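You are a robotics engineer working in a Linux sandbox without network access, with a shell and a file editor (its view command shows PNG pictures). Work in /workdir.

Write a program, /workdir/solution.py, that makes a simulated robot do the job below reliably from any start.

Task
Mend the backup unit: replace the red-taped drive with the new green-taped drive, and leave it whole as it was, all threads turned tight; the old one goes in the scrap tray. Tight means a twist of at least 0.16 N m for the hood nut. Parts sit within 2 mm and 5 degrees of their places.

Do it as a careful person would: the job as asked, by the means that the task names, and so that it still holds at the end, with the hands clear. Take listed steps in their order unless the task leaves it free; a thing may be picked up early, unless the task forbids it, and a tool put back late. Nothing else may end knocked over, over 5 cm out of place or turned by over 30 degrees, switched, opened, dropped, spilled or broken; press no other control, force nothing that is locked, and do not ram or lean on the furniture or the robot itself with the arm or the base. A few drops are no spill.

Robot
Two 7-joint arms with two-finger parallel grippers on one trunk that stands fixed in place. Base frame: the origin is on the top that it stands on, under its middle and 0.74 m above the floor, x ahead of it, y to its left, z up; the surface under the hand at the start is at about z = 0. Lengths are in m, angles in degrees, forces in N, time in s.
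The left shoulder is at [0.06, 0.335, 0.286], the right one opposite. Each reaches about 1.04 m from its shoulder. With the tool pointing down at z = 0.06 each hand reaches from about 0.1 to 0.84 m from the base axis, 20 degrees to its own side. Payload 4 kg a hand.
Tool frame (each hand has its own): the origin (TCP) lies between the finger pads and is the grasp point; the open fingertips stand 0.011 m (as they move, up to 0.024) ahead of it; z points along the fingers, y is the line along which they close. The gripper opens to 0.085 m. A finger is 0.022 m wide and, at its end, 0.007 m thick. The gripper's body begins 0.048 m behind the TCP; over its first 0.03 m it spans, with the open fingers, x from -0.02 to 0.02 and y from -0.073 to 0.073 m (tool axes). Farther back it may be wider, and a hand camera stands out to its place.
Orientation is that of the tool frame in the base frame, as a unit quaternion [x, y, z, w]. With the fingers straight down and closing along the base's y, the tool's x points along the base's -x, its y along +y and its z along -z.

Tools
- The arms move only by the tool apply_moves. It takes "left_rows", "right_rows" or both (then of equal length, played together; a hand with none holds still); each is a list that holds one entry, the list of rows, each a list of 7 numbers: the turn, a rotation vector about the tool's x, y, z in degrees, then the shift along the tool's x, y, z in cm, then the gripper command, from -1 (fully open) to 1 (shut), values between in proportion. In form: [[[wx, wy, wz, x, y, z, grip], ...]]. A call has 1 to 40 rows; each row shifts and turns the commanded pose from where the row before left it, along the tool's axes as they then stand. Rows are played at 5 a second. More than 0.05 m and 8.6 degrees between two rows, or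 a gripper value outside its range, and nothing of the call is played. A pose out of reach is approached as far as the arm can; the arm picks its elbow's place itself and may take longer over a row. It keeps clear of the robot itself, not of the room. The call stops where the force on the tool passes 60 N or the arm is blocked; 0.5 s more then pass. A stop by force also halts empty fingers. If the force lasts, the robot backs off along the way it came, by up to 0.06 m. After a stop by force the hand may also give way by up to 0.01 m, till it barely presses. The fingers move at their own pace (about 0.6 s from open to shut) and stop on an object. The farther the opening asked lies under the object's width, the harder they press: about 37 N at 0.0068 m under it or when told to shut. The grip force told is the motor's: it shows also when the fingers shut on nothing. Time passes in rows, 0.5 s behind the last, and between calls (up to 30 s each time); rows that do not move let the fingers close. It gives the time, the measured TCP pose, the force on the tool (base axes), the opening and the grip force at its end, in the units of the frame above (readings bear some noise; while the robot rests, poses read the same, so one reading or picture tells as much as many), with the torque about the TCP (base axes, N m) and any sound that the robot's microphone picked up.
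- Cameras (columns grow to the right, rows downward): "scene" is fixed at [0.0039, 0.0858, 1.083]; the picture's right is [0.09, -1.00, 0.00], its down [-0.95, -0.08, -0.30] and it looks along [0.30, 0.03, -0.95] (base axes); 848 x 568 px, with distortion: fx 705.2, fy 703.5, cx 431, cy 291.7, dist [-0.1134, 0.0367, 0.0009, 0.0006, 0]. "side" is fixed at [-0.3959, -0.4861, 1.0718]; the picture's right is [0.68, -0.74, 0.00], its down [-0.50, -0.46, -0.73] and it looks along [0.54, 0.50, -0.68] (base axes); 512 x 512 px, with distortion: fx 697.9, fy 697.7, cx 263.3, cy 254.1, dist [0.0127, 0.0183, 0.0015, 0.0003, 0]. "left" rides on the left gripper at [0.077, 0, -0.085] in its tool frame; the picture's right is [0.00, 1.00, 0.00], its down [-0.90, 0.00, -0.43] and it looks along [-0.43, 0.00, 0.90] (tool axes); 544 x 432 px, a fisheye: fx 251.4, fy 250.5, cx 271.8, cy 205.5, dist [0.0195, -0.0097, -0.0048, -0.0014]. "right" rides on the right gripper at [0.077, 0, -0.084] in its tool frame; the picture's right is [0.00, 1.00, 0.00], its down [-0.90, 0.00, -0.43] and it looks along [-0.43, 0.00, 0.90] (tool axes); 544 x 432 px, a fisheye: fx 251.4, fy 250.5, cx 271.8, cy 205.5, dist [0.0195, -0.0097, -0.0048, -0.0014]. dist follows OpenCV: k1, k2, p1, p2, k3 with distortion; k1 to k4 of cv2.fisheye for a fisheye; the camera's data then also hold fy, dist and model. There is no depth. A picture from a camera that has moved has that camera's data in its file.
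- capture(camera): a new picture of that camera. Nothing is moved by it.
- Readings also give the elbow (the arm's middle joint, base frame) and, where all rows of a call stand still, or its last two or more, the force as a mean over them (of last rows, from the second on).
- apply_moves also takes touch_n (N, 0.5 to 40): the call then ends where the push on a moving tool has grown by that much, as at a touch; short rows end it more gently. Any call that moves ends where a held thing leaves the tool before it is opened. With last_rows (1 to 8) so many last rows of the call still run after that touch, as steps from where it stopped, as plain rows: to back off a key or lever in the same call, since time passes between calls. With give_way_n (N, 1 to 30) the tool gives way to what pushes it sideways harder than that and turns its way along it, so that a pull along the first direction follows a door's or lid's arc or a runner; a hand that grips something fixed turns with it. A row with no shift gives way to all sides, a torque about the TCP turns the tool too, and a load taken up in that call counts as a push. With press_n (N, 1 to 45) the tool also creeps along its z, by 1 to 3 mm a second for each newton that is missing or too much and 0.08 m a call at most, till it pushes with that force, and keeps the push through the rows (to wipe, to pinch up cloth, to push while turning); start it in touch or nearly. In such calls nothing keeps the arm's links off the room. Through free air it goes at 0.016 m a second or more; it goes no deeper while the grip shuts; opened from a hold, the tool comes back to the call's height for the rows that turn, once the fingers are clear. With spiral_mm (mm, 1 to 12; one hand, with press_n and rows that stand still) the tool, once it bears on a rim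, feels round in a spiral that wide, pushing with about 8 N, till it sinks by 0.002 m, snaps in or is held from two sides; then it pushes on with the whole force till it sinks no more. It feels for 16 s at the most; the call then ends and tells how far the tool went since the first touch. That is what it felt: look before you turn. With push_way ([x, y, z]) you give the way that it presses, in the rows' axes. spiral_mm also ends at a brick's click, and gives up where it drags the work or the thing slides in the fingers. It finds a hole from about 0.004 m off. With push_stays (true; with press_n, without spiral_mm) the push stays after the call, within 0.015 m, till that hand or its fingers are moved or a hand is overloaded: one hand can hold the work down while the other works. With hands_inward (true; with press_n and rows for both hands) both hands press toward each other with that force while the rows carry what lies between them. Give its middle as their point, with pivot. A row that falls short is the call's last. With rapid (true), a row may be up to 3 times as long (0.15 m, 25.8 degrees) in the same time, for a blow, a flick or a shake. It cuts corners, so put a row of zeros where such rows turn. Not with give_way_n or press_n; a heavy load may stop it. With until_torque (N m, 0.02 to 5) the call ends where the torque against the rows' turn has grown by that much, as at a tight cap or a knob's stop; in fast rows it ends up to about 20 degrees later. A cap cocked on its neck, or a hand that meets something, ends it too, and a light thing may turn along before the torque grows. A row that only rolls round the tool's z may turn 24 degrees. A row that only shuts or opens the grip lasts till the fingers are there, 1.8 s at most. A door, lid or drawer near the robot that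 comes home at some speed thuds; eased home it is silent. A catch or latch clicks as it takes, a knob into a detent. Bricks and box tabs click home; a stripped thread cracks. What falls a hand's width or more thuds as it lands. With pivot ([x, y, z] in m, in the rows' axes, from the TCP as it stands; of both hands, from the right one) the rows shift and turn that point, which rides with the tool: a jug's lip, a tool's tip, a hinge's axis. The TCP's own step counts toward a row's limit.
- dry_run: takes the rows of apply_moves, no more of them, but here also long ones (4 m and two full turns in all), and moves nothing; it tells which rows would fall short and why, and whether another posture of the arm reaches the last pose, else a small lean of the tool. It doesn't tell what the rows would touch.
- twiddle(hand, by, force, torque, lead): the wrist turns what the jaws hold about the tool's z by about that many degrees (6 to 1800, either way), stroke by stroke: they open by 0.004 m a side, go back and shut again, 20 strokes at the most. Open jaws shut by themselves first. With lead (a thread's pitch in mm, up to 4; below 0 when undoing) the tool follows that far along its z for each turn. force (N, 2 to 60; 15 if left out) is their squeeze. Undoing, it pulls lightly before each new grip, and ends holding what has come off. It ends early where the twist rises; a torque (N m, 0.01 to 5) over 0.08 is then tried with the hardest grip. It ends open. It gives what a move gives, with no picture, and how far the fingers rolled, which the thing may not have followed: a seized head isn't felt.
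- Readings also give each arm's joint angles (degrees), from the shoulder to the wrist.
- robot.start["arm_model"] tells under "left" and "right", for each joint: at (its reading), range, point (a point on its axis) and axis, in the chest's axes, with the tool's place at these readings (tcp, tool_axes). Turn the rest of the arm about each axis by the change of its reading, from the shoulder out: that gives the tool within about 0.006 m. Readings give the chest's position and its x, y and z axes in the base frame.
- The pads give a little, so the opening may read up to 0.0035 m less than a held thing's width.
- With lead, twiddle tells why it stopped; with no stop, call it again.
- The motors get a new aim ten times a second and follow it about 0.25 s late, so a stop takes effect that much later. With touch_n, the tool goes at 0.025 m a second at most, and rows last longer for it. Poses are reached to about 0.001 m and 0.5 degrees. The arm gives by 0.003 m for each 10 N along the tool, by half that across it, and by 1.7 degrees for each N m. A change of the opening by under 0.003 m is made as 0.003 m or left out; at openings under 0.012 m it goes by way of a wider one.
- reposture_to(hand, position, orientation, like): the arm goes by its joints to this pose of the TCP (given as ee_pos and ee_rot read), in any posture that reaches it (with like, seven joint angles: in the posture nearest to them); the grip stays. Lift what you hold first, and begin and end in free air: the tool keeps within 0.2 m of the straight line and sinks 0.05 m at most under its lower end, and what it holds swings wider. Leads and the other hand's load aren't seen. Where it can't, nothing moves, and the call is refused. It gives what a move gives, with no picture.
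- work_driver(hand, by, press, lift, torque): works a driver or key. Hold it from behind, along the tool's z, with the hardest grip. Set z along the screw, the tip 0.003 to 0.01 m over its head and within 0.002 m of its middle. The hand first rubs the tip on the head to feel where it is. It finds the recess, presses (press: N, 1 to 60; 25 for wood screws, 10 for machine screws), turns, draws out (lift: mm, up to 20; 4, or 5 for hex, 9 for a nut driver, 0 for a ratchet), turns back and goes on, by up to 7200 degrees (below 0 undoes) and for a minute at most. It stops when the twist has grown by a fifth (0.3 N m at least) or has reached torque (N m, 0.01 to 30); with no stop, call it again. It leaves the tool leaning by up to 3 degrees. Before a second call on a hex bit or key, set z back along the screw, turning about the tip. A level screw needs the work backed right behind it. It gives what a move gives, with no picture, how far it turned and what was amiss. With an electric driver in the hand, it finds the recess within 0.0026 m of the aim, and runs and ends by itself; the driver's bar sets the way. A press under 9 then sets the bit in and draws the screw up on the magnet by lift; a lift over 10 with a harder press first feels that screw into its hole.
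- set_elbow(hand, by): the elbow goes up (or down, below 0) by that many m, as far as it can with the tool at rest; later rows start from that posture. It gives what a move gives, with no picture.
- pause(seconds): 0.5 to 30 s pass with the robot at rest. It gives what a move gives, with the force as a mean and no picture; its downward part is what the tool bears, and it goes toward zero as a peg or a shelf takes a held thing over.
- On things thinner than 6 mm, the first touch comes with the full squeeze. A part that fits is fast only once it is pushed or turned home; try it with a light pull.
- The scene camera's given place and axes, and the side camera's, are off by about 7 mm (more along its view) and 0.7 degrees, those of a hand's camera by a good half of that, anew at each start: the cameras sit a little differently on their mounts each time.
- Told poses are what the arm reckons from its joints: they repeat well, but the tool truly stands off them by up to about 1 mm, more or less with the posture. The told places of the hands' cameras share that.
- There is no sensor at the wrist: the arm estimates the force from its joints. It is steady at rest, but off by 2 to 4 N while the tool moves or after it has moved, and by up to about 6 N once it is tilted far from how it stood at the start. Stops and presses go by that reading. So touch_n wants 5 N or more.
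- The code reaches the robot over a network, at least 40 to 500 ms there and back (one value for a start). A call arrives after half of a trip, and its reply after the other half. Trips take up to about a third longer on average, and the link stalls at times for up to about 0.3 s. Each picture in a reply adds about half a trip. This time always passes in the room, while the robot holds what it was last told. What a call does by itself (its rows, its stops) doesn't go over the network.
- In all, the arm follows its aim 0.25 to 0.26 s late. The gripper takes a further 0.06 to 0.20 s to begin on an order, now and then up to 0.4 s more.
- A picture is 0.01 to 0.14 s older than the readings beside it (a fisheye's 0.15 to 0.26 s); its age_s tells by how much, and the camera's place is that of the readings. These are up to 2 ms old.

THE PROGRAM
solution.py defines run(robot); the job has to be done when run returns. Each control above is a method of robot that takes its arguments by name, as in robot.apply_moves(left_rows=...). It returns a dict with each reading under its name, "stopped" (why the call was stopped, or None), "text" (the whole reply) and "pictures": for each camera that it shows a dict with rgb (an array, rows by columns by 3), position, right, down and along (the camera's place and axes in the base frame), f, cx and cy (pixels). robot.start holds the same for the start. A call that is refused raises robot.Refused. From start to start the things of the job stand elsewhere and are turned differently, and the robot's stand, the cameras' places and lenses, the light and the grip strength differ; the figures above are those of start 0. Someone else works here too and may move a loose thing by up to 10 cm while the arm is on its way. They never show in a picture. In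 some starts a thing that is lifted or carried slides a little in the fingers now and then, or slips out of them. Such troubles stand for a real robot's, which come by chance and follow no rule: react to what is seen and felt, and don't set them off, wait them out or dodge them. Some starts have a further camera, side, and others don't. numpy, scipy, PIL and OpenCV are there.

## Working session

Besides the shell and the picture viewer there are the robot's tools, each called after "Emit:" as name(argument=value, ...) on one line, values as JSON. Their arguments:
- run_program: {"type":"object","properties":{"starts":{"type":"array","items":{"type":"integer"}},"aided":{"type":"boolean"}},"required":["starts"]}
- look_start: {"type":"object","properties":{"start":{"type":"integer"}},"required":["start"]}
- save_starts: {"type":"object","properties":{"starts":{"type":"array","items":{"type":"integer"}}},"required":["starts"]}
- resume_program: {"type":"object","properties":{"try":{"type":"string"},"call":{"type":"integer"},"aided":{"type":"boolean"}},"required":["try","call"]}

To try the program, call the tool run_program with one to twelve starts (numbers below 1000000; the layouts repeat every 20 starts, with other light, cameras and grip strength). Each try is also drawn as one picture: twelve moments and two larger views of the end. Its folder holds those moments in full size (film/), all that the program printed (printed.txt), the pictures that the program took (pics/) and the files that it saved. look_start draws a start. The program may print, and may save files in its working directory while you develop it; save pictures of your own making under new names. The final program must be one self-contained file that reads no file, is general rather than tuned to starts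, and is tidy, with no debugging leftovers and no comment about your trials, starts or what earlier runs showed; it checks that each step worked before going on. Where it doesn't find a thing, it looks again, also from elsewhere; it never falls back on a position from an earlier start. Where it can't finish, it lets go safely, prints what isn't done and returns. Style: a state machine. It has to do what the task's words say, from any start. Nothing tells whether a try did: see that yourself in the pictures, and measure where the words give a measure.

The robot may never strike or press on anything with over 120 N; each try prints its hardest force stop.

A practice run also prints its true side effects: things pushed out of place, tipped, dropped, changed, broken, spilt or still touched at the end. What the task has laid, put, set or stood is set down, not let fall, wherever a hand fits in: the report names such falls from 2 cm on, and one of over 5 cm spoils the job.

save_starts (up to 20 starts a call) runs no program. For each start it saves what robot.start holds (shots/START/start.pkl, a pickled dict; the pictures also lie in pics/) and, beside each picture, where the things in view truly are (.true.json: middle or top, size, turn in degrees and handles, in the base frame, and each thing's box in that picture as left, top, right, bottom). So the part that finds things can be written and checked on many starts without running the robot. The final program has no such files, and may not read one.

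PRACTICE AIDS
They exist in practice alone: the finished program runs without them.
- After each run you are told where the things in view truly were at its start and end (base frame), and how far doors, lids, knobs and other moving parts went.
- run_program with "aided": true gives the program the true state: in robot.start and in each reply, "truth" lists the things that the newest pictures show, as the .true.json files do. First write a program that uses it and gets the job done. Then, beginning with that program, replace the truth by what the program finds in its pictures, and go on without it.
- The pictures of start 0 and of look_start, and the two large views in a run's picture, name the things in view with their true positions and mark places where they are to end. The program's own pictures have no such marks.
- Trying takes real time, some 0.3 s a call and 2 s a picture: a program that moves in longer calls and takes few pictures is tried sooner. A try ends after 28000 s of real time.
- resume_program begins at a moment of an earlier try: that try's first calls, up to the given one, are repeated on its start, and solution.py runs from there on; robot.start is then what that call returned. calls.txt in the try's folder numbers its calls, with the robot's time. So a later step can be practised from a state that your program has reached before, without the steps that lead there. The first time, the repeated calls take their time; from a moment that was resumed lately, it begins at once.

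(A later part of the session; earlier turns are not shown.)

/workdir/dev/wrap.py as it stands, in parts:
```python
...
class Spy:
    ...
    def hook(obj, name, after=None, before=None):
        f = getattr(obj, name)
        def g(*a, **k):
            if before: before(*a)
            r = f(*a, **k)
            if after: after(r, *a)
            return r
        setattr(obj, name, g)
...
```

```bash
        for swing, height, back in CALIBRATION_LOOKS:
            view = bench.look_at(bench.unit[:3, 3], swing=swing, height=height, back=back)
            view.mask(hand_boxes(arm.opening).at(view.carrier))
            self.views.append(view)
            sightings += nut_sightings(bench.unit, view)
            if sightings:
                arm.mount, unit, miss = calibrated(arm.told_mount, bench.unit, sightings)
                self.place_unit(unit)
        if len(sightings) < 8 or miss > 0.6:
            raise Mishap('the looks at the unit do not agree')

    def survey_board(self):
        """Map the board, find the tray and the new drive, and choose where the parts will wait."""
        bench = self.bench
        for along in (0.12, -0.05, -0.22):
            self.views.append(bench.look_at(placed(bench.unit, np.array([[along, -0.07, 0]]))[0], height=SURVEY_HEIGHT))
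        for view in self.views:
            view.frame = view.carrier @ self.arm.mount
        bench.board = Board(bench.unit, self.views)
        for part in (bench.tray, bench.new_drive):
            bench.search(part, self.arm.pose[:3, 3] * [1, 1, 0])
        bench.holder = raised(bench.new_drive.pose, -bench.new_drive.pose[2, 3])
        bench.new_drive.spot = bench.new_drive.pose
        for part in (bench.hood, bench.bar, *bench.nuts):
            part.spot = next((spot for spot in bench.spots(part, part.seat[:3, 3]) if self.handy(part, spot)), None)
        bench.new_drive.spot = None

    def handy(self, part, spot):
        """Whether the hand has ample reach and room to leave a part at a spot."""
        grip = part.grips[0]
        tool = spot @ grip.tool
        taken = sum((other.model.boxes.at(other.spot) for other in self.bench.parts if other.spot is not None),
                    self.bench.obstacles(part))
        return (0.3 < np.linalg.norm(from_shoulder(tool)) < 0.67 and in_reach(tool)
                and hand_boxes(grip.opening).at(tool).gap(taken) > CLEARANCE)

    # ---- taking apart

    def put_aside(self, part):
        bench = self.bench
        if bench.hold or not self.stands_aside(part):
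            bench.move_to_board(part)
        if not self.stands_aside(part):
            raise Mishap(f'the {part.name} does not stand aside')
        part.spot = None

    def stands_aside(self, part):
        bench, boxes = self.bench, part.model.boxes.at(part.pose)
        return (abs(boxes.bottom() - BOARD_TOP) < 3 * MM and part.offset(shift(*part.pose[:3, 3]))[2] < 10
                and boxes.gap(CASE.at(bench.unit)) > 10 * MM and bench.board.overhang(boxes.corners()).max() == 0)

    def remove_nut(self, nut):
        bench = self.bench
        bench.find(nut, spread(1.5, 1.5, 2, 0, 0, 0))
        if nut.offset(nut.seat)[0] < 4 * MM:
            self.unscrew(nut)
        self.put_aside(nut)

    def thread_hold(self, nut):
        """The hold on a nut that is on its stud, with the tool on the stud's axis."""
        nut.pose = raised(nut.seat, np.clip(nut.offset(nut.seat)[1], 0, 6 * MM))
        return Hold(nut, NUT_GRIPS[0], np.eye(4), 0)

    def unscrew(self, nut):
        bench, hold = self.bench, self.thread_hold(nut)
        bench.approach(hold)
        for _ in range(6):
            stopped = self.arm.order(self.robot.twiddle, by=-720, force=30, lead=-THREAD_PITCH, torque=0.5)
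            if 'come off' in stopped:
                self.arm.asked_opening = 0.0
                bench.check_grip(hold)
                hold.in_hand = hold.in_hand @ shift(z=-MM)
                self.arm.open_to(0.0)
                return
        raise Mishap(f'the {nut.name} does not come off')

    def remove_right_nut(self):
        self.remove_nut(self.bench.nuts[0])

    def remove_left_nut(self):
        self.remove_nut(self.bench.nuts[1])

    def remove_hood(self):
        self.bench.find(self.bench.hood)
        self.put_aside(self.bench.hood)

    def remove_bar(self):
        bar = self.bench.bar
        if bar.pose is None:
            bar.pose = bar.seat
        self.bench.find(bar)
        self.put_aside(bar)

    def measure_case(self, most):
        """Measure the open case by its rim. Gives how far it has moved, and follows it if that is over most."""
        bench = self.bench
        views = [bench.look_at(bench.unit[:3, 3], swing=swing, height=0.2) for swing in (-90, 0)]
        for view in views:
            view.mask(bench.obstacles() + bench.hand().at(view.carrier))
        pose, quality = refine(RIM, bench.unit, views, spread(1.5, 1.5, 0.5, 0, 0, 1))
        if quality > GOOD_FIT:
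            self.place_unit(upright(*pose[:2, 3], 0, heading(pose)), closed=False)

    def in_tray(self):
        bench = self.bench
        corners = placed(inverse(bench.tray.pose), OLD_DRIVE.boxes.at(bench.old_drive.pose).corners())
        return (np.abs(corners) < TRAY.boxes.corners().max(0) + [0, 0, 5 * MM]).all()

    def scrap_old_drive(self):
        bench, drive = self.bench, self.bench.old_drive
        bench.find(bench.tray)
        if drive.pose is None:
            self.measure_case(0)
            bench.search(drive)
            if abs(drive.pose[2, 3] - BAY_FLOOR) > 3 * MM or lean(drive.pose) > 3:
                drive.pose = None
                raise Mishap('the red-taped drive is not seen in its bay')
            bench.new_drive.seat = upright(*drive.pose[:2, 3], BAY_FLOOR,
                                           heading(bench.unit) + 90 * round(wrapped(heading(drive.pose) - heading(bench.unit)) / 90))
        else:
            bench.find(drive)
        if self.in_tray():
            return
        holds = bench.holds(drive, top_only=True) if lean(drive.pose) < 30 else []
        if holds:
            bench.take(min(holds, key=lambda option: option[0])[1])
            bench.lift()
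            self.tip_into_tray()
        else:
            floor = BOARD_TOP + TRAY_FLOOR
            goals = [raised(bench.tray.pose, -BOARD_TOP) @ OLD_DRIVE.resting(rest, angle, floor)
                     for angle in (0, 180) for rest in OLD_DRIVE.rests[1:3]]
            bench.set_down(bench.fetch(drive, goals, top_only=False))
        bench.find(drive, spread(10, 8, 0.5, 0.5, 0.5, 8))
        if not self.in_tray():
            raise Mishap('the red-taped drive does not lie in the tray')

    def tipping_arcs(self):
        """Ways to stand the held drive's foot in the tray and let it turn in the fingers until it lies.

        Each is a list of tool poses, with the pose in which the drive ends.
        """
        hold = self.bench.hold
        tips = placed(inverse(hold.in_hand), fingertip(hold.grip.width) * UP[None])[0, 2]
        pinch = np.array([[0, 0, (tips + DRIVE_LENGTH) / 2]])
        pinch_in_hand = placed(hold.in_hand, pinch)[0]
        for last_lean, side, way in itertools.product((0, 22, 35), (0, 180), (0, 180)):
            foot = self.bench.tray.pose @ turn('z', way) @ shift(DRIVE_LENGTH / 2, 0, TRAY_FLOOR)
            arc = []
            for share in np.linspace(0, 1, 18):
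                drive = foot @ turn('y', -22 - 58 * share) @ shift(x=5 * MM)
                tool = foot @ turn('y', -22 - (last_lean - 22) * share) @ FINGERS_DOWN @ turn('z', side)
                tool[:3, 3] = placed(drive, pinch)[0] - rotated(tool, pinch_in_hand)
                arc.append(tool)
            lying = foot @ turn('y', -90) @ shift(x=5 * MM)
            yield arc, lying @ turn('z', 0 if (arc[0] @ hold.in_hand)[:3, 1] @ foot[:3, 1] > 0 else 180)

    def tip_into_tray(self):
        bench, arm = self.bench, self.arm
        bench.travel(bench.clear_above(arm.aim))
        bench.gauge(CARRIED)
        obstacles, hand = bench.obstacles(), hand_boxes(79 * MM)
        arcs = [(arc, lying) for arc, lying in self.tipping_arcs()
                if all(in_reach(tool) and hand.at(tool).gap(obstacles) > -MM for tool in arc)]
        if not arcs:
            raise Mishap('there is no room to lay the drive in the tray')
        arc, lying = min(arcs, key=lambda option: abs(wrapped(facing(option[0][0]) - 90)) // 60)
        bench.travel(raised(arc[0], CLEARANCE + 4 * MM))
        bench.check_grip(bench.hold)
        if not arm.feel(raised(arc[0], -10 * MM)):
            raise Mishap('the drive did not meet the floor of the tray')
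        early = arm.pose[2, 3] - arc[0][2, 3]
        arm.go(*[raised(tool, early * (1 - share)) for tool, share in zip(arc, np.linspace(0, 1, len(arc)))])
        bench.release(79 * MM)
        bench.old_drive.pose = lying
        bench.withdraw()

    # ---- putting together

    def seated(self, part, height=1.5 * MM):
        aside, above, tilt = part.offset(part.seat)
        return aside < 2 * MM and above < height and tilt < 4

    def fit(self, part, entry, home):
        """Fit a part unless it is found on its seat already."""
        bench = self.bench
        if part.offset(part.seat)[0] < 4 * MM:
            bench.find(part, spread(1, 1, 2, 0.5, 0.5, 1))
            if self.seated(part, home):
                return
        bench.fit(part, entry, home)
        bench.withdraw()
        bench.find(part, spread(1, 1, 2, 0.5, 0.5, 1))
        if not self.seated(part, home):
            raise Mishap(f'the {part.name} is not on its seat')

    def fit_new_drive(self):
        bench, arm, drive = self.bench, self.arm, self.bench.new_drive
        self.fit(drive, entry=66 * MM, home=5 * MM)
        on_top = drive.seat @ Grip(0, DRIVE_LENGTH / MM, 0, 0, 0).tool
        on_top = on_top @ turn('z', 0 if abs(wrapped(facing(on_top) - 90)) < 90 else 180)
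        arm.asked_opening = 0.0
        bench.travel(raised(on_top, CLEARANCE))
        if not arm.feel(raised(on_top, -4 * MM)):
            raise Mishap('the fingers did not meet the top of the drive')
        for force in PLUG_PUSH:
            if not arm.heard('snap'):
                arm.press(force, rows=6)
        bench.withdraw()
        bench.find(drive, spread(1, 1, 1, 0.5, 0.5, 1))
        if not self.seated(drive):
            raise Mishap('the new drive is not home')

    def fit_bar(self):
        self.measure_case(0)
        self.fit(self.bench.bar, entry=STUD_TOP - BAR_SEAT, home=2.5 * MM)

    def fit_hood(self):
        self.fit(self.bench.hood, entry=14 * MM, home=2.5 * MM)

    def fit_nut(self, nut):
        bench, arm = self.bench, self.arm
        self.fit(nut, entry=STUD_TOP - NUT_SEAT, home=8.5 * MM)
        hold = self.thread_hold(nut)
        hold.tool = raised(hold.tool, 1.2 * MM)
        bench.approach(hold)
        tight = 0
        for _ in range(7):
            stopped = arm.order(self.robot.twiddle, by=720, force=37, lead=THREAD_PITCH, torque=TIGHT)
            tight = tight + 1 if 'rose to the torque' in stopped else 0
            if tight == 2 or arm.pose[2, 3] < (nut.seat @ hold.grip.tool)[2, 3] - 1.5 * MM:
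                break
        arm.open_to(hold.grip.opening)
        bench.withdraw()
        nut.pose = nut.seat
        bench.find(nut, spread(0.5, 0.5, 3, 0, 0, 0))
        if tight < 2 or not self.seated(nut, 2 * MM):
            raise Mishap(f'the {nut.name} is not tight')

    def fit_left_nut(self):
        self.fit_nut(self.bench.nuts[1])

    def fit_right_nut(self):
        self.fit_nut(self.bench.nuts[0])

    def check_result(self):
        """The old drive has to lie in the tray still."""
        self.scrap_old_drive()

    # ---- after a mishap

    def recover(self):
        """Empty the hand safely, then find whatever is not known to be in its place."""
        bench, arm = self.bench, self.arm
        if bench.hold and abs(arm.opening - bench.hold.grip.width) > 4.5 * MM:
            part, bench.hold = bench.hold.part, None
            part.pose, part.lost = shift(*arm.pose[:2, 3]), True
        if bench.hold:
            bench.gauge(SWUNG)
            bench.move_to_board(bench.hold.part)
        elif bench.board is not None:
            bench.withdraw()
        for part in bench.parts:
            if part.lost:
                bench.search(part)

    def leave(self):
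        """Put down what is still held, and take the hand clear."""
        arm = self.arm
        for move in (lambda: self.bench.hold and arm.feel(raised(arm.aim, -arm.aim[2, 3]), STEADY),
                     lambda: arm.open_to(max(arm.opening, min(arm.opening + 15 * MM, FULL_OPENING))),
                     lambda: arm.go(within_reach(raised(arm.aim, max(0.0, SURVEY_HEIGHT - arm.aim[2, 3]))))):
            try:
                move()
            except (Mishap, self.robot.Refused) as mishap:
                print(f'leaving: {mishap}')


def run(robot):
    Job(robot).run()
EOF
python3 - <<'EOF'
s=open('/workdir/src/a_geometry.py').read()
s=s.replace("NUT_HEIGHT = 16 * MM\n","NUT_HEIGHT = 16 * MM\nDRIVE_LENGTH = 100 * MM\n")
open('/workdir/src/a_geometry.py','w').write(s)
s=open('/workdir/src/c_vision.py').read()
s+='''
    def roomiest(self):
        """The place with most bare board around it that the arm reaches well."""
        places = self.places[np.linalg.norm(self.places[:, :2] - SHOULDER[:2], axis=1) < 0.55]
        return places[np.argmax(self.room_at(places))]
'''
open('/workdir/src/c_vision.py','w').write(s)
EOF
cat > dev/wrap.py <<'EOF'


# ======== development wrapper (never part of the final file)
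import pickle, sys, time, traceback, builtins
_LOG = None
def log(*a):
    builtins.print(*a, file=_LOG, flush=True)
def fm(p):
    return '(%.1f %.1f %.1f h%.1f l%.1f)' % (*(p[:3, 3] * 1000), heading(p), lean(p))
class Spy:
    def __init__(s, robot):
        s.r = robot; s.start = robot.start; s.Refused = robot.Refused; s.n = 0; s.calls = 0; s.t = 0; s.truth = {}; s.job = None; s.last = robot.start
    def __getattr__(s, name):
        def call(**k):
            s.calls += 1
            o = getattr(s.r, name)(**k)
            s.things = o.get('truth', getattr(s, 'things', []))
            if name == 'capture':
                s.n += 1
                if k['camera'] == 'right' and s.job:
                    pickle.dump(dict(pictures=o['pictures'], truth=o.get('truth', []), pose=s.job.arm.pose, mount=s.job.arm.mount, told=s.job.arm.told_mount, opening=s.job.arm.opening), open('p%03d.pkl' % s.n, 'wb'))
                return o
            if name == 'dry_run': return o
            s.t = o['t']
            extra = [l[:130] for l in o['text'].split('\n') if not l.startswith(('left_', 'right_', 'chest', 't:', 'head', 'left joints', 'right joints', 'strokes'))]
            opts = {a: b for a, b in k.items() if not a.endswith('rows') and a != 'hand'}
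            p = np.array(o['right_ee_pos']) * 1000; F = o['right_ft_force']
            log(f"    #{s.calls} t{s.t:.0f} {name[:5]} {opts or ''} p=({p[0]:.1f} {p[1]:.1f} {p[2]:.1f}) w={o['right_grip_width']*1000:.1f} F=({F[0]:.0f} {F[1]:.0f} {F[2]:.0f}) j7={o['right_joint angles'][6]:.0f} {' | '.join(extra)}")
            return o
        return call
NAMES = {'right hood nut': 'hood nut', 'left hood nut': 'hood nut', 'hood': 'black hood', 'retaining bar': 'bar'}
def vs_truth(spy, part):
    if part.pose is None: return 'None'
    m = part.middle(); n = NAMES.get(part.name, part.name)
    c = [t for t in getattr(spy, 'things', []) if n in t['name'] and 'centre' in t]
    s = fm(part.pose)
    if c:
        t = min(c, key=lambda t: np.linalg.norm(m - t['centre']))
        s += ' err=(%.1f %.1f %.1f) true yaw %s tilt %s' % (*((m - t['centre']) * 1000), t.get('yaw'), t.get('tilt'))
    return s
_plain_run = run
def run(robot):
    global _LOG, refine, print
    _LOG = open('log.txt', 'w'); spy = Spy(robot); job = Job(spy); spy.job = job
    plain_refine = refine; Q = []
    def refine(model, pose, views, width):
        r = plain_refine(model, pose, views, width); Q.append(r[1]); return r
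    def print(*a):
        log('!!', f't{spy.t:.0f}', *a); builtins.print(f't{spy.t:.0f}', *a)
    def hook(obj, name, after=None, before=None):
        f = getattr(obj, name)
        def g(*a, **k):
            if before: before(*a)
            r = f(*a, **k)
            if after: after(r, *a)
            return r
        setattr(obj, name, g)
    b = job.bench
    for st in State:
        if st is not State.DONE: hook(job, st.name.lower(), before=lambda st=st: log('==', st.name, f't{spy.t:.0f} #{spy.calls}', [p.name for p in b.parts if p.lost] or ''))
    hook(b, 'find', lambda r, p, *a: log(f'  find p{spy.n}', p.name, 'q=%.2f' % Q[-1], vs_truth(spy, p)))
    hook(b, 'search', lambda r, p, *a: log(f'  searched p{spy.n}', p.name, vs_truth(spy, p)), lambda p, *a: log(f'  SEARCH p{spy.n}', p.name, 'q=%.2f' % Q[-1]))
    hook(b, 'candidates', lambda r, p, *a: log(f'   cands p{spy.n}', [(fm(x), round(float(q), 2)) for x, q in r[:3]]))
    hook(b, 'gauge', lambda r, *a: log(f'  gauge p{spy.n}', 'q=%.2f' % Q[-1], 'in hand', fm(FINGERS_DOWN @ b.hold.in_hand), vs_truth(spy, b.hold.part)))
    hook(b, 'take', before=lambda h: log('  take', h.part.name, h.part.grips.index(h.grip), fm(h.tool)))
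    hook(job, 'place_unit', lambda r, u, *a: log('  unit', fm(u), 'q=%.2f' % Q[-1]) if b.board is not None else None)
    hook(job, 'calibrate_camera', lambda r: log('  unit', fm(b.unit)))
    hook(job, 'survey_board', lambda r: log('  board', b.board.low, b.board.high, [(p.name, fm(p.spot)) for p in b.parts if p.spot is not None]))
    if 'DEV' in globals(): DEV(job, spy, hook)
    try:
        job.run()
    except Exception:
        log(traceback.format_exc()); builtins.print(traceback.format_exc()[-700:])
EOF
cat > mk.sh <<'EOF'
#!/bin/bash
# mk.sh final -> clean file; mk.sh [extra dev files] -> with the logging wrapper
cd /workdir
if [ "$1" = final ]; then cat src/[a-f]_*.py > solution.py; else cat src/[a-f]_*.py dev/wrap.py "$@" > solution.py; fi
python3 -c "import solution"
EOF
./mk.sh; wc -l solution.py
```

```text
1693 solution.py
```

```bash
cd /workdir && cat > dev/stop_survey.py <<'EOF'
def DEV(job, spy, hook):
    def stop(): raise SystemError('stop')
    hook(job, 'remove_right_nut', before=stop)
EOF
./mk.sh dev/stop_survey.py
```

```text
(no output)
```

Emit:
run_program(starts=[0,3,18], aided=true)

```text
start 0: the program ran to its end; ended at 65 s after 43 calls; force stops 0; side effects: none; picture: runs/016_start0/film.png
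truly, at the start (base frame, m): black hood middle [0.29, 0.15, 0.123], turned -90.0 degrees; green-taped drive middle [0.325, 0.0, 0.058], turned -90.0 degrees; hood nut middle [0.29, 0.216, 0.141], turned -90.0 degrees; hood nut middle [0.29, 0.084, 0.141], turned -90.0 degrees; scrap top [0.325, -0.135, 0.012], turned -90.0 degrees; rumpled work t-shirt middle [0.592, -0.057, 0.044], its own corners (two of the hem, then the upper outer ends) [[0.498, -0.065, 0.003], [0.602, -0.039, 0.002], [0.511, -0.186, 0.012], [0.523, 0.002, 0.001]], the middle of its top edge [0.702, -0.089, 0.005], 12% lying open; drive leaflet middle [0.624, 0.362, 0.133], turned -93.0 degrees; backup unit case middle [0.29, 0.15, 0.077], turned -90.0 degrees; teal work board middle [0.345, 0.15, 0.019], turned -90.0 degrees; scrap tray middle [0.325, -0.135, 0.026], turned -90.0 degrees
truly, at the end (base frame, m): black hood middle [0.29, 0.15, 0.123], turned -90.0 degrees; green-taped drive middle [0.325, 0.0, 0.058], turned -90.0 degrees; hood nut middle [0.29, 0.216, 0.141], turned -90.0 degrees; hood nut middle [0.29, 0.084, 0.141], turned -90.0 degrees; scrap top [0.325, -0.135, 0.012], turned -90.0 degrees; scrap tray middle [0.325, -0.135, 0.026], turned -90.0 degrees; backup unit case middle [0.29, 0.15, 0.077], turned -90.0 degrees; teal work board middle [0.345, 0.15, 0.019], turned -90.0 degrees; rumpled work t-shirt middle [0.592, -0.057, 0.044], its own corners (two of the hem, then the upper outer ends) [[0.498, -0.065, 0.003], [0.602, -0.039, 0.002], [0.511, -0.186, 0.012], [0.523, 0.002, 0.001]], the middle of its top edge [0.702, -0.089, 0.005], 12% lying open
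Traceback (most recent call last):
  File "solution.py", line 1691, in run
    job.run()
    ~~~~~~~^^
  File "solution.py", line 1274, in run
    getattr(self, state.name.lower())()
    ~~~~~~~~~~~~~~~~~~~~~~~~~~~~~~~~~^^
  File "solution.py", line 1673, in g
    if before: before(*a)
               ~~~~~~^^^^
  File "solution.py", line 1695, in stop
    def stop(): raise SystemError('stop')
                ^^^^^^^^^^^^^^^^^^^^^^^^^
SystemError: stop

start 3: the program ran to its end; ended at 59 s after 45 calls; force stops 0; side effects: none; picture: runs/016_start3/film.png
truly, at the start (base frame, m): black hood middle [0.29, 0.1, 0.123], turned -90.0 degrees; green-taped drive middle [0.325, -0.05, 0.058], turned -90.0 degrees; hood nut middle [0.29, 0.166, 0.141], turned -90.0 degrees; hood nut middle [0.29, 0.034, 0.141], turned -90.0 degrees; scrap top [0.325, -0.185, 0.012], turned -90.0 degrees; drive leaflet middle [0.609, 0.269, 0.133], turned -90.0 degrees; rumpled work t-shirt middle [0.592, -0.107, 0.044], its own corners (two of the hem, then the upper outer ends) [[0.498, -0.115, 0.003], [0.602, -0.089, 0.002], [0.511, -0.236, 0.012], [0.523, -0.048, 0.001]], the middle of its top edge [0.702, -0.139, 0.005], 12% lying open; scrap tray middle [0.325, -0.185, 0.026], turned -90.0 degrees; backup unit case middle [0.29, 0.1, 0.077], turned -90.0 degrees; teal work board middle [0.345, 0.1, 0.019], turned -90.0 degrees
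truly, at the end (base frame, m): black hood middle [0.29, 0.1, 0.123], turned -90.0 degrees; green-taped drive middle [0.325, -0.05, 0.058], turned -90.0 degrees; hood nut middle [0.29, 0.166, 0.141], turned -90.0 degrees; hood nut middle [0.29, 0.034, 0.141], turned -90.0 degrees; scrap top [0.325, -0.185, 0.012], turned -90.0 degrees; scrap tray middle [0.325, -0.185, 0.026], turned -90.0 degrees; backup unit case middle [0.29, 0.1, 0.077], turned -90.0 degrees; teal work board middle [0.345, 0.1, 0.019], turned -90.0 degrees; rumpled work t-shirt middle [0.592, -0.107, 0.044], its own corners (two of the hem, then the upper outer ends) [[0.498, -0.115, 0.003], [0.602, -0.089, 0.002], [0.511, -0.236, 0.012], [0.523, -0.048, 0.001]], the middle of its top edge [0.702, -0.139, 0.005], 12% lying open
Traceback (most recent call last):
  File "solution.py", line 1691, in run
    job.run()
    ~~~~~~~^^
  File "solution.py", line 1274, in run
    getattr(self, state.name.lower())()
    ~~~~~~~~~~~~~~~~~~~~~~~~~~~~~~~~~^^
  File "solution.py", line 1673, in g
    if before: before(*a)
               ~~~~~~^^^^
  File "solution.py", line 1695, in stop
    def stop(): raise SystemError('stop')
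                ^^^^^^^^^^^^^^^^^^^^^^^^^
SystemError: stop

start 18: the program ran to its end; ended at 59 s after 43 calls; force stops 0; side effects: none; picture: runs/016_start18/film.png
truly, at the start (base frame, m): black hood middle [0.29, 0.15, 0.123], turned -90.0 degrees; green-taped drive middle [0.325, 0.0, 0.058], turned -90.0 degrees; hood nut middle [0.29, 0.216, 0.141], turned -90.0 degrees; hood nut middle [0.29, 0.084, 0.141], turned -90.0 degrees; scrap top [0.288, -0.092, 0.012], turned 9.0 degrees; backup unit case middle [0.29, 0.15, 0.077], turned -90.0 degrees; teal work board middle [0.345, 0.15, 0.019], turned -90.0 degrees; scrap tray middle [0.288, -0.092, 0.026], turned 9.0 degrees; drive leaflet middle [0.617, 0.304, 0.133], turned -87.0 degrees; rumpled work t-shirt middle [0.592, -0.057, 0.044], its own corners (two of the hem, then the upper outer ends) [[0.498, -0.065, 0.003], [0.602, -0.039, 0.002], [0.511, -0.186, 0.012], [0.523, 0.002, 0.001]], the middle of its top edge [0.702, -0.089, 0.005], 12% lying open
truly, at the end (base frame, m): black hood middle [0.29, 0.15, 0.123], turned -90.0 degrees; green-taped drive middle [0.325, 0.0, 0.058], turned -90.0 degrees; hood nut middle [0.29, 0.216, 0.141], turned -90.0 degrees; hood nut middle [0.29, 0.084, 0.141], turned -90.0 degrees; scrap top [0.288, -0.092, 0.012], turned 9.0 degrees; scrap tray middle [0.288, -0.092, 0.026], turned 9.0 degrees; backup unit case middle [0.29, 0.15, 0.077], turned -90.0 degrees; teal work board middle [0.345, 0.15, 0.019], turned -90.0 degrees; rumpled work t-shirt middle [0.592, -0.057, 0.044], its own corners (two of the hem, then the upper outer ends) [[0.498, -0.065, 0.003], [0.602, -0.039, 0.002], [0.511, -0.186, 0.012], [0.523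, 0.002, 0.001]], the middle of its top edge [0.702, -0.089, 0.005], 12% lying open
Traceback (most recent call last):
  File "solution.py", line 1691, in run
    job.run()
    ~~~~~~~^^
  File "solution.py", line 1274, in run
    getattr(self, state.name.lower())()
    ~~~~~~~~~~~~~~~~~~~~~~~~~~~~~~~~~^^
  File "solution.py", line 1673, in g
    if before: before(*a)
               ~~~~~~^^^^
  File "solution.py", line 1695, in stop
    def stop(): raise SystemError('stop')
                ^^^^^^^^^^^^^^^^^^^^^^^^^
SystemError: stop
```

```bash
cd /workdir; grep -v "^    #" runs/016_start0/log.txt | head -22 | cut -c1-260; for s in 3 18; do grep -E "searched|board|!!" runs/016_start$s/log.txt | cut -c1-300; done; ls -a runs/016_start0 | tr '\n' ' '; du -sh runs; df -h . | tail -1
```

```text
== GET_READY t0 #0 
== FIND_UNIT t3 #2 
== CALIBRATE_CAMERA t9 #7 
  unit (290.0 150.0 0.0 h90.2 l0.0)
== SURVEY_BOARD t34 #25 
  SEARCH p15 scrap tray q=1.00
   cands p16 [('(325.3 -134.4 12.0 h90.2 l0.1)', 1.0)]
   cands p18 [('(325.4 -134.5 7.9 h90.4 l0.2)', 0.71), ('(324.9 -134.3 7.9 h-89.9 l0.1)', 0.66)]
  searched p18 scrap tray (325.4 -134.5 7.9 h90.4 l0.2) err=(0.4 0.5 -0.6) true yaw -90.0 tilt 0
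  SEARCH p18 green-taped drive q=0.71
   cands p19 [('(314.8 8.0 8.0 h91.5 l0.0)', 0.48), ('(357.4 -6.1 43.0 h67.3 l90.0)', 0.38), ('(313.2 118.6 25.0 h165.8 l90.0)', 0.38)]
   cands p21 [('(324.8 0.9 7.7 h90.5 l0.4)', 0.88), ('(324.9 0.8 7.7 h90.5 l0.4)', 0.85), ('(260.9 -29.9 47.0 h104.3 l90.0)', 0.21)]
  searched p21 green-taped drive (324.8 0.9 7.7 h90.5 l0.4) err=(-0.2 0.5 -0.3) true yaw -90.0 tilt 0
  board [-0.376 -0.196] [0.38  0.084] [('hood', '(422.0 146.6 8.0 h90.2 l0.0)'), ('retaining bar', '(462.8 -29.2 8.0 h90.2 l0.0)'), ('right hood nut', '(293.4 290.1 8.0 h90.2 l0.0)'), ('left hood nut', '(229.4 289.8 8.0 h90.2 l0.0)')]
Traceback (most recent call last):
  File "solution.py", line 1691, in run
    job.run()
    ~~~~~~~^^
  File "solution.py", line 1274, in run
    getattr(self, state.name.lower())()
    ~~~~~~~~~~~~~~~~~~~~~~~~~~~~~~~~~^^
  File "solution.py", line 1673, in g
  searched p18 scrap tray (327.1 -183.8 7.7 h90.9 l0.4) err=(2.2 1.1 -0.8) true yaw -90.0 tilt 0
. .. calls.txt film film.png log.txt p003.pkl p004.pkl p005.pkl p006.pkl p007.pkl p008.pkl p009.pkl p010.pkl p011.pkl p012.pkl p013.pkl p014.pkl p015.pkl p016.pkl p017.pkl p018.pkl p019.pkl p020.pkl p021.pkl pics printed.txt solution.py 626M	runs
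/dev/vda        252G  2.1G   80G   3% /
```

```bash
cd /workdir && sed -i 's/builtins.print(traceback.format_exc()\[-700:\])/builtins.print("CRASH", traceback.format_exc().splitlines()[-1][:150])/' dev/wrap.py && ./mk.sh
```

```text
(no output)
```

Emit:
run_program(starts=[0,3,6,18], aided=true)

```text
start 0: the program ran to its end; ended at 758 s after 201 calls; force stops 0; side effects: none; picture: runs/017_start0/film.png
truly, at the start (base frame, m): black hood middle [0.29, 0.15, 0.123], turned -90.0 degrees; green-taped drive middle [0.325, 0.0, 0.058], turned -90.0 degrees; hood nut middle [0.29, 0.216, 0.141], turned -90.0 degrees; hood nut middle [0.29, 0.084, 0.141], turned -90.0 degrees; scrap top [0.325, -0.135, 0.012], turned -90.0 degrees; rumpled work t-shirt middle [0.592, -0.057, 0.044], its own corners (two of the hem, then the upper outer ends) [[0.498, -0.065, 0.003], [0.602, -0.039, 0.002], [0.511, -0.186, 0.012], [0.523, 0.002, 0.001]], the middle of its top edge [0.702, -0.089, 0.005], 12% lying open; drive leaflet middle [0.624, 0.362, 0.133], turned -93.0 degrees; backup unit case middle [0.29, 0.15, 0.077], turned -90.0 degrees; teal work board middle [0.345, 0.15, 0.019], turned -90.0 degrees; scrap tray middle [0.325, -0.135, 0.026], turned -90.0 degrees
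truly, at the end (base frame, m): clamp bar middle [0.463, -0.068, 0.013], turned -90.0 degrees; black hood middle [0.423, 0.146, 0.045], turned -90.0 degrees; blue-taped drive middle [0.291, 0.196, 0.07], turned -90.0 degrees; blue-taped drive middle [0.291, 0.166, 0.07], turned -90.0 degrees; blue-taped drive middle [0.291, 0.106, 0.07], turned -90.0 degrees; green-taped drive middle [0.291, 0.136, 0.07], turned -90.0 degrees; hood nut middle [0.229, 0.29, 0.016], turned -96.0 degrees; hood nut middle [0.293, 0.29, 0.016], turned -94.0 degrees; red-taped drive middle [0.325, -0.144, 0.017], turned 71.0 degrees; scrap top [0.325, -0.135, 0.012], turned -90.0 degrees; backup unit case middle [0.291, 0.151, 0.077], turned -90.0 degrees; teal work board middle [0.345, 0.15, 0.019], turned -90.0 degrees; scrap tray middle [0.325, -0.135, 0.026], turned -90.0 degrees; rumpled work t-shirt middle [0.592, -0.057, 0.044], its own corners (two of the hem, then the upper outer ends) [[0.498, -0.065, 0.003], [0.602, -0.039, 0.002], [0.511, -0.186, 0.012], [0.523, 0.002, 0.001]], the middle of its top edge [0.702, -0.089, 0.005], 12% lying open
t702 fit new drive: the arm did not get there (out of reach)
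t715 fit new drive: the arm did not get there (out of reach)
t728 fit new drive: the arm did not get there (out of reach)
t741 fit new drive: the arm did not get there (out of reach)
t755 fit new drive: the arm did not get there (out of reach)
t758 Not done: fit new drive, fit bar, fit hood, fit left nut, fit right nut, check result

start 3: the program ran to its end; ended at 742 s after 216 calls; force stops 0; side effects: none; picture: runs/017_start3/film.png
truly, at the start (base frame, m): black hood middle [0.29, 0.1, 0.123], turned -90.0 degrees; green-taped drive middle [0.325, -0.05, 0.058], turned -90.0 degrees; hood nut middle [0.29, 0.166, 0.141], turned -90.0 degrees; hood nut middle [0.29, 0.034, 0.141], turned -90.0 degrees; scrap top [0.325, -0.185, 0.012], turned -90.0 degrees; drive leaflet middle [0.609, 0.269, 0.133], turned -90.0 degrees; rumpled work t-shirt middle [0.592, -0.107, 0.044], its own corners (two of the hem, then the upper outer ends) [[0.498, -0.115, 0.003], [0.602, -0.089, 0.002], [0.511, -0.236, 0.012], [0.523, -0.048, 0.001]], the middle of its top edge [0.702, -0.139, 0.005], 12% lying open; scrap tray middle [0.325, -0.185, 0.026], turned -90.0 degrees; backup unit case middle [0.29, 0.1, 0.077], turned -90.0 degrees; teal work board middle [0.345, 0.1, 0.019], turned -90.0 degrees
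truly, at the end (base frame, m): clamp bar middle [0.285, 0.277, 0.013], turned -90.0 degrees; black hood middle [0.422, 0.095, 0.045], turned -90.0 degrees; blue-taped drive middle [0.29, 0.146, 0.07], turned -90.0 degrees; blue-taped drive middle [0.29, 0.116, 0.07], turned -90.0 degrees; blue-taped drive middle [0.29, 0.056, 0.07], turned -90.0 degrees; green-taped drive middle [0.29, 0.086, 0.07], turned -90.0 degrees; hood nut middle [0.349, 0.241, 0.016], turned -97.0 degrees; hood nut middle [0.454, -0.022, 0.016], turned -96.0 degrees; red-taped drive middle [0.324, -0.194, 0.017], turned 72.0 degrees; scrap top [0.325, -0.185, 0.012], turned -90.0 degrees; backup unit case middle [0.29, 0.101, 0.077], turned -90.0 degrees; teal work board middle [0.345, 0.1, 0.019], turned -90.0 degrees; scrap tray middle [0.325, -0.185, 0.026], turned -90.0 degrees; drive leaflet middle [0.609, 0.269, 0.133], turned -90.0 degrees; rumpled work t-shirt middle [0.592, -0.107, 0.044], its own corners (two of the hem, then the upper outer ends) [[0.498, -0.115, 0.003], [0.602, -0.089, 0.002], [0.511, -0.236, 0.012], [0.523, -0.048, 0.001]], the middle of its top edge [0.702, -0.139, 0.005], 12% lying open
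t621 scrap old drive: the part slipped out of the fingers
t698 fit new drive: the arm did not get there (out of reach)
t710 fit new drive: the arm did not get there (out of reach)
t721 fit new drive: the arm did not get there (out of reach)
t728 fit new drive: the fingers did not meet the top of the drive
t740 fit new drive: the arm did not get there (out of reach)
t742 Not done: fit new drive, fit bar, fit hood, fit left nut, fit right nut, check result

start 6: the program ran to its end; ended at 567 s after 91 calls; force stops 0; side effects: none; picture: runs/017_start6/film.png
truly, at the start (base frame, m): black hood middle [0.24, 0.15, 0.123], turned -90.0 degrees; green-taped drive middle [0.275, 0.0, 0.058], turned -90.0 degrees; hood nut middle [0.24, 0.216, 0.141], turned -90.0 degrees; hood nut middle [0.24, 0.084, 0.141], turned -90.0 degrees; scrap top [0.275, -0.135, 0.012], turned -90.0 degrees; backup unit case middle [0.24, 0.15, 0.077], turned -90.0 degrees; rumpled work t-shirt middle [0.542, -0.057, 0.044], its own corners (two of the hem, then the upper outer ends) [[0.448, -0.065, 0.003], [0.552, -0.039, 0.002], [0.461, -0.186, 0.012], [0.473, 0.002, 0.001]], the middle of its top edge [0.652, -0.089, 0.005], 12% lying open; teal work board middle [0.295, 0.15, 0.019], turned -90.0 degrees; scrap tray middle [0.275, -0.135, 0.026], turned -90.0 degrees; drive leaflet middle [0.565, 0.335, 0.133], turned -94.0 degrees
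truly, at the end (base frame, m): black hood middle [0.24, 0.15, 0.123], turned -90.0 degrees; green-taped drive middle [0.275, 0.0, 0.058], turned -90.0 degrees; hood nut middle [0.184, 0.314, 0.016], turned -83.0 degrees; hood nut middle [0.235, 0.288, 0.016], turned -97.0 degrees; scrap top [0.275, -0.135, 0.012], turned -90.0 degrees; backup unit case middle [0.24, 0.15, 0.077], turned -90.0 degrees; teal work board middle [0.295, 0.15, 0.019], turned -90.0 degrees; drive leaflet middle [0.565, 0.335, 0.133], turned -94.0 degrees
t545 remove left nut: the arm did not get there (out of reach)
t548 recover: the arm did not get there (out of reach)
t552 recover: the arm did not get there (out of reach)
t554 recover: the arm did not get there (out of reach)
t555 recover: the arm did not get there (out of reach)
t566 leaving: the arm did not get there (out of reach)
t566 Not done: remove left nut, remove hood, remove bar, scrap old drive, fit new drive, fit bar, fit hood, fit left nut, fit right nut, check result

start 18: the program ran to its end; ended at 719 s after 199 calls; force stops 0; side effects: none; picture: runs/017_start18/film.png
truly, at the start (base frame, m): black hood middle [0.29, 0.15, 0.123], turned -90.0 degrees; green-taped drive middle [0.325, 0.0, 0.058], turned -90.0 degrees; hood nut middle [0.29, 0.216, 0.141], turned -90.0 degrees; hood nut middle [0.29, 0.084, 0.141], turned -90.0 degrees; scrap top [0.288, -0.092, 0.012], turned 9.0 degrees; backup unit case middle [0.29, 0.15, 0.077], turned -90.0 degrees; teal work board middle [0.345, 0.15, 0.019], turned -90.0 degrees; scrap tray middle [0.288, -0.092, 0.026], turned 9.0 degrees; drive leaflet middle [0.617, 0.304, 0.133], turned -87.0 degrees; rumpled work t-shirt middle [0.592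, -0.057, 0.044], its own corners (two of the hem, then the upper outer ends) [[0.498, -0.065, 0.003], [0.602, -0.039, 0.002], [0.511, -0.186, 0.012], [0.523, 0.002, 0.001]], the middle of its top edge [0.702, -0.089, 0.005], 12% lying open
truly, at the end (base frame, m): clamp bar middle [0.454, -0.033, 0.013], turned -90.0 degrees; black hood middle [0.422, 0.147, 0.045], turned -90.0 degrees; blue-taped drive middle [0.29, 0.196, 0.07], turned -90.0 degrees; blue-taped drive middle [0.29, 0.166, 0.07], turned -90.0 degrees; blue-taped drive middle [0.29, 0.106, 0.07], turned -90.0 degrees; green-taped drive middle [0.29, 0.136, 0.07], turned -90.0 degrees; hood nut middle [0.23, 0.29, 0.016], turned -89.0 degrees; hood nut middle [0.294, 0.291, 0.016], turned -94.0 degrees; red-taped drive middle [0.278, -0.092, 0.017], turned -18.0 degrees; scrap top [0.288, -0.092, 0.012], turned 9.0 degrees; backup unit case middle [0.29, 0.151, 0.077], turned -90.0 degrees; teal work board middle [0.345, 0.15, 0.019], turned -90.0 degrees; scrap tray middle [0.288, -0.092, 0.026], turned 9.0 degrees; drive leaflet middle [0.617, 0.304, 0.133], turned -87.0 degrees; rumpled work t-shirt middle [0.592, -0.057, 0.044], its own corners (two of the hem, then the upper outer ends) [[0.498, -0.065, 0.003], [0.602, -0.039, 0.002], [0.511, -0.186, 0.012], [0.523, 0.002, 0.001]], the middle of its top edge [0.702, -0.089, 0.005], 12% lying open
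t668 fit new drive: the arm did not get there (out of reach)
t680 fit new drive: the arm did not get there (out of reach)
t692 fit new drive: the arm did not get there (out of reach)
t704 fit new drive: the arm did not get there (out of reach)
t716 fit new drive: the arm did not get there (out of reach)
t719 Not done: fit new drive, fit bar, fit hood, fit left nut, fit right nut, check result
```

```bash
cd /workdir; grep -v "^    #" runs/017_start0/log.txt | sed -n '13,62p' | cut -c1-200; grep -B14 -m1 "^!!" runs/017_start0/log.txt | cut -c1-220; echo; grep -B9 -m1 "^!!" runs/017_start6/log.txt | cut -c1-250
```

```text
  searched p21 green-taped drive (324.9 -0.0 7.8 h90.4 l0.2) err=(-0.2 -0.0 -0.2) true yaw -90.0 tilt 0
  board [-0.376 -0.196] [0.38  0.084] [('hood', '(422.1 146.6 8.0 h90.2 l0.0)'), ('retaining bar', '(463.0 -69.2 8.0 h90.2 l0.0)'), ('right hood nut', '(293.5 290.1 8.0 h90.2 l0.0)'), ('left hood nut'
== REMOVE_RIGHT_NUT t64 #43 
  find p22 right hood nut q=0.98 (289.7 85.0 136.3 h90.2 l0.0) err=(-0.3 1.0 3.3) true yaw -90.0 tilt 0
  find p23 right hood nut q=0.97 (292.6 290.1 8.1 h90.2 l0.0) err=(-0.4 0.1 0.1) true yaw -94.0 tilt 0
== REMOVE_LEFT_NUT t309 #63 
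  find p24 left hood nut q=0.97 (289.9 217.1 136.5 h90.2 l0.0) err=(-0.1 1.1 3.5) true yaw -90.0 tilt 0
  find p25 left hood nut q=0.97 (229.0 290.2 8.1 h90.3 l0.0) err=(-0.0 0.2 0.1) true yaw -96.0 tilt 0
== REMOVE_HOOD t559 #81 
  find p26 hood q=0.92 (290.4 150.0 85.9 h90.4 l0.4) err=(0.6 0.2 -0.1) true yaw -90.0 tilt 0
  take hood 0 (290.8 150.4 160.7 h90.4 l179.6)
  gauge p27 q=0.86 in hand (0.4 -0.2 -74.4 h0.1 l0.7) (290.5 150.8 85.9 h90.2 l0.9) err=(-0.2 0.3 -0.1) true yaw -90.0 tilt 0
  find p28 hood q=0.90 (422.5 145.3 7.8 h90.5 l0.2) err=(0.5 0.4 -0.2) true yaw -90.0 tilt 0
== REMOVE_BAR t583 #96 
  find p29 retaining bar q=0.98 (290.8 150.3 120.2 h90.2 l0.1) err=(-0.2 0.3 0.2) true yaw -90.0 tilt 0
  take retaining bar 0 (290.8 150.3 145.6 h90.2 l179.9)
  gauge p30 q=0.88 in hand (0.4 -0.1 -25.3 h-0.0 l0.2) (290.7 150.5 120.8 h90.1 l0.0) err=(-0.3 0.5 0.8) true yaw -90.0 tilt 1
  find p31 retaining bar q=1.00 (463.1 -68.8 7.8 h90.2 l0.0) err=(0.1 0.2 -0.2) true yaw -90.0 tilt 0
== SCRAP_OLD_DRIVE t606 #110 
  find p32 scrap tray q=0.73 (324.1 -134.5 7.2 h-89.7 l0.3) err=(-0.8 0.6 -1.3) true yaw -90.0 tilt 0
  unit (290.2 150.2 0.0 h90.2 l0.0) q=0.82
  SEARCH p34 red-taped drive q=0.82
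   cands p35 [('(290.3 133.0 12.0 h90.2 l0.0)', 0.89), ('(185.9 134.4 155.0 h-88.7 l90.0)', 0.41), ('(223.6 76.1 25.3 h-142.3 l90.4)', 0.0)]
   cands p37 [('(290.2 135.0 19.6 h90.0 l0.0)', 0.93), ('(290.2 135.0 19.6 h90.0 l0.0)', 0.92), ('(351.9 124.9 61.3 h107.3 l95.5)', 0.15)]
  searched p37 red-taped drive (290.2 135.0 19.6 h90.0 l0.0) err=(0.2 -0.0 -0.4) true yaw -90.0 tilt 0
  take red-taped drive 0 (290.1 135.0 106.6 h90.0 l180.0)
  gauge p38 q=0.71 in hand (0.5 0.0 -87.4 h0.2 l0.6) (290.5 135.3 19.0 h90.3 l0.5) err=(0.5 -0.2 -1.0) true yaw -90.0 tilt 0
  gauge p39 q=0.71 in hand (0.4 0.2 -87.1 h0.0 l0.2) (290.2 134.9 141.8 h90.1 l0.3) err=(0.2 -0.3 -1.2) true yaw -90.0 tilt 1
  find p40 red-taped drive q=0.74 (324.4 -93.2 16.0 h78.9 l89.2) err=(-0.2 0.8 -0.2) true yaw 74.0 tilt 90
== FIT_NEW_DRIVE t659 #139 
  find p41 green-taped drive q=0.86 (325.3 0.2 7.6 h90.2 l0.2) err=(0.1 0.2 -0.4) true yaw -90.0 tilt 0
  take green-taped drive 0 (325.0 0.2 94.6 h90.2 l179.8)
  gauge p42 q=0.70 in hand (1.7 0.1 -87.6 h0.1 l1.0) (325.5 1.9 7.5 h90.3 l1.3) err=(0.4 0.8 -0.5) true yaw -90.0 tilt 0
  gauge p43 q=0.69 in hand (0.8 0.4 -87.2 h-0.0 l0.5) (288.8 133.5 139.7 h90.0 l1.0) err=(0.1 0.4 -0.3) true yaw -90.0 tilt 2
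  gauge p44 q=0.71 in hand (1.6 0.4 -88.1 h-0.1 l1.3) (290.7 136.1 20.1 h90.0 l0.8) err=(-0.1 0.4 -0.9) true yaw -90.0 tilt 1
  find p45 green-taped drive q=0.83 (290.4 135.9 18.8 h90.2 l1.1) err=(-0.5 -0.0 -2.2) true yaw -90.0 tilt 0
!! t702 fit new drive: the arm did not get there (out of reach)
== RECOVER t702 #167 
== FIT_NEW_DRIVE t703 #168 
  find p46 green-taped drive q=0.82 (290.4 136.5 17.8 h90.1 l1.1) err=(0.3 0.5 -2.2) true yaw -90.0 tilt 0
!! t715 fit new drive: the arm did not get there (out of reach)
== RECOVER t715 #175 
== FIT_NEW_DRIVE t716 #176 
  find p47 green-taped drive q=0.78 (290.7 136.9 17.8 h90.3 l1.1) err=(-0.4 0.9 -2.3) true yaw -90.0 tilt 0
!! t728 fit new drive: the arm did not get there (out of reach)
== RECOVER t728 #183 
== FIT_NEW_DRIVE t730 #184 
  find p48 green-taped drive q=0.83 (290.9 137.0 17.2 h90.2 l1.2) err=(-0.3 -0.0 -2.8) true yaw -90.0 tilt 0
!! t741 fit new drive: the arm did not get there (out of reach)
== RECOVER t741 #191 
    #154 t682 apply  p=(289.9 134.3 175.9) w=70.0 F=(0 -1 -1) j7=26 
    #155 t683 apply  p=(289.8 134.5 176.0) w=70.0 F=(0 -1 -1) j7=26 
    #156 t684 apply  p=(290.0 135.0 176.3) w=70.0 F=(1 -1 -1) j7=25 
    #157 t684 apply  p=(290.5 135.1 176.4) w=70.0 F=(2 -1 -1) j7=25 
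    #158 t688 apply {'touch_n': 7.0} p=(290.8 135.2 108.2) w=70.0 F=(1 -1 1) j7=25 stopped in row 15 (right hand): the force on the tool changed by as much as was asked; the commanded pose now lies on the row's li
  gauge p44 q=0.71 in hand (1.6 0.4 -88.1 h-0.1 l1.3) (290.7 136.1 20.1 h90.0 l0.8) err=(-0.1 0.4 -0.9) true yaw -90.0 tilt 1
    #160 t690 apply  p=(290.8 134.1 108.4) w=85.2 F=(1 -1 1) j7=25 
    #161 t692 apply  p=(290.5 134.3 153.0) w=85.2 F=(1 -1 0) j7=25 
    #162 t694 apply  p=(290.1 105.0 195.4) w=85.2 F=(1 -1 0) j7=26 
  find p45 green-taped drive q=0.83 (290.4 135.9 18.8 h90.2 l1.1) err=(-0.5 -0.0 -2.2) true yaw -90.0 tilt 0
    #164 t696 apply  p=(290.3 134.3 162.2) w=0.0 F=(1 -2 -0) j7=25 
    #165 t698 apply {'touch_n': 7.0} p=(291.0 134.6 145.0) w=0.0 F=(1 -1 -0) j7=25 stopped in row 9 (right hand): the force on the tool changed by as much as was asked; the commanded pose now lies on the row's lin
    #166 t700 apply {'press_n': 30} p=(290.9 135.5 143.8) w=0.0 F=(-2 -8 31) j7=25 heard: snap
    #167 t702 apply  p=(289.9 134.4 171.5) w=0.0 F=(1 -0 -1) j7=24 
!! t702 fit new drive: the arm did not get there (out of reach)

    #70 t313 apply  p=(239.8 215.1 163.2) w=35.7 F=(1 -2 1) j7=5 
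    #71 t314 apply  p=(239.4 215.2 163.5) w=35.7 F=(0 0 -0) j7=5 
    #72 t386 twidd {'by': -720, 'force': 30, 'lead': -0.8, 'torque': 0.5} p=(239.2 215.4 167.2) w=34.4 F=(1 1 2) j7=10 fingers rolled: -720.0
    #73 t458 twidd {'by': -720, 'force': 30, 'lead': -0.8, 'torque': 0.5} p=(239.3 215.7 170.2) w=34.4 F=(0 0 -1) j7=10 fingers rolled: -720.0
    #74 t530 twidd {'by': -720, 'force': 30, 'lead': -0.8, 'torque': 0.5} p=(239.6 216.1 173.1) w=34.4 F=(2 0 1) j7=10 fingers rolled: -720.0
    #75 t540 twidd {'by': -720, 'force': 30, 'lead': -0.8, 'torque': 0.5} p=(239.9 215.7 178.4) w=22.5 F=(2 -2 -1) j7=162 fingers rolled: -170.0 | stopped: it has come off its thread and is still held
    #76 t541 apply  p=(239.9 215.7 178.2) w=22.5 F=(2 -2 -1) j7=162 
    #77 t542 apply  p=(239.5 216.0 193.1) w=22.5 F=(0 -0 -3) j7=162 
    #78 t545 apply  p=(208.7 269.7 192.2) w=22.5 F=(2 -3 2) j7=84 right hand out of reach, approached as far as the arm can: row 12 (row 12: the arm would meet the other arm; short by 0.004 m and 
!! t545 remove left nut: the arm did not get there (out of reach)
```

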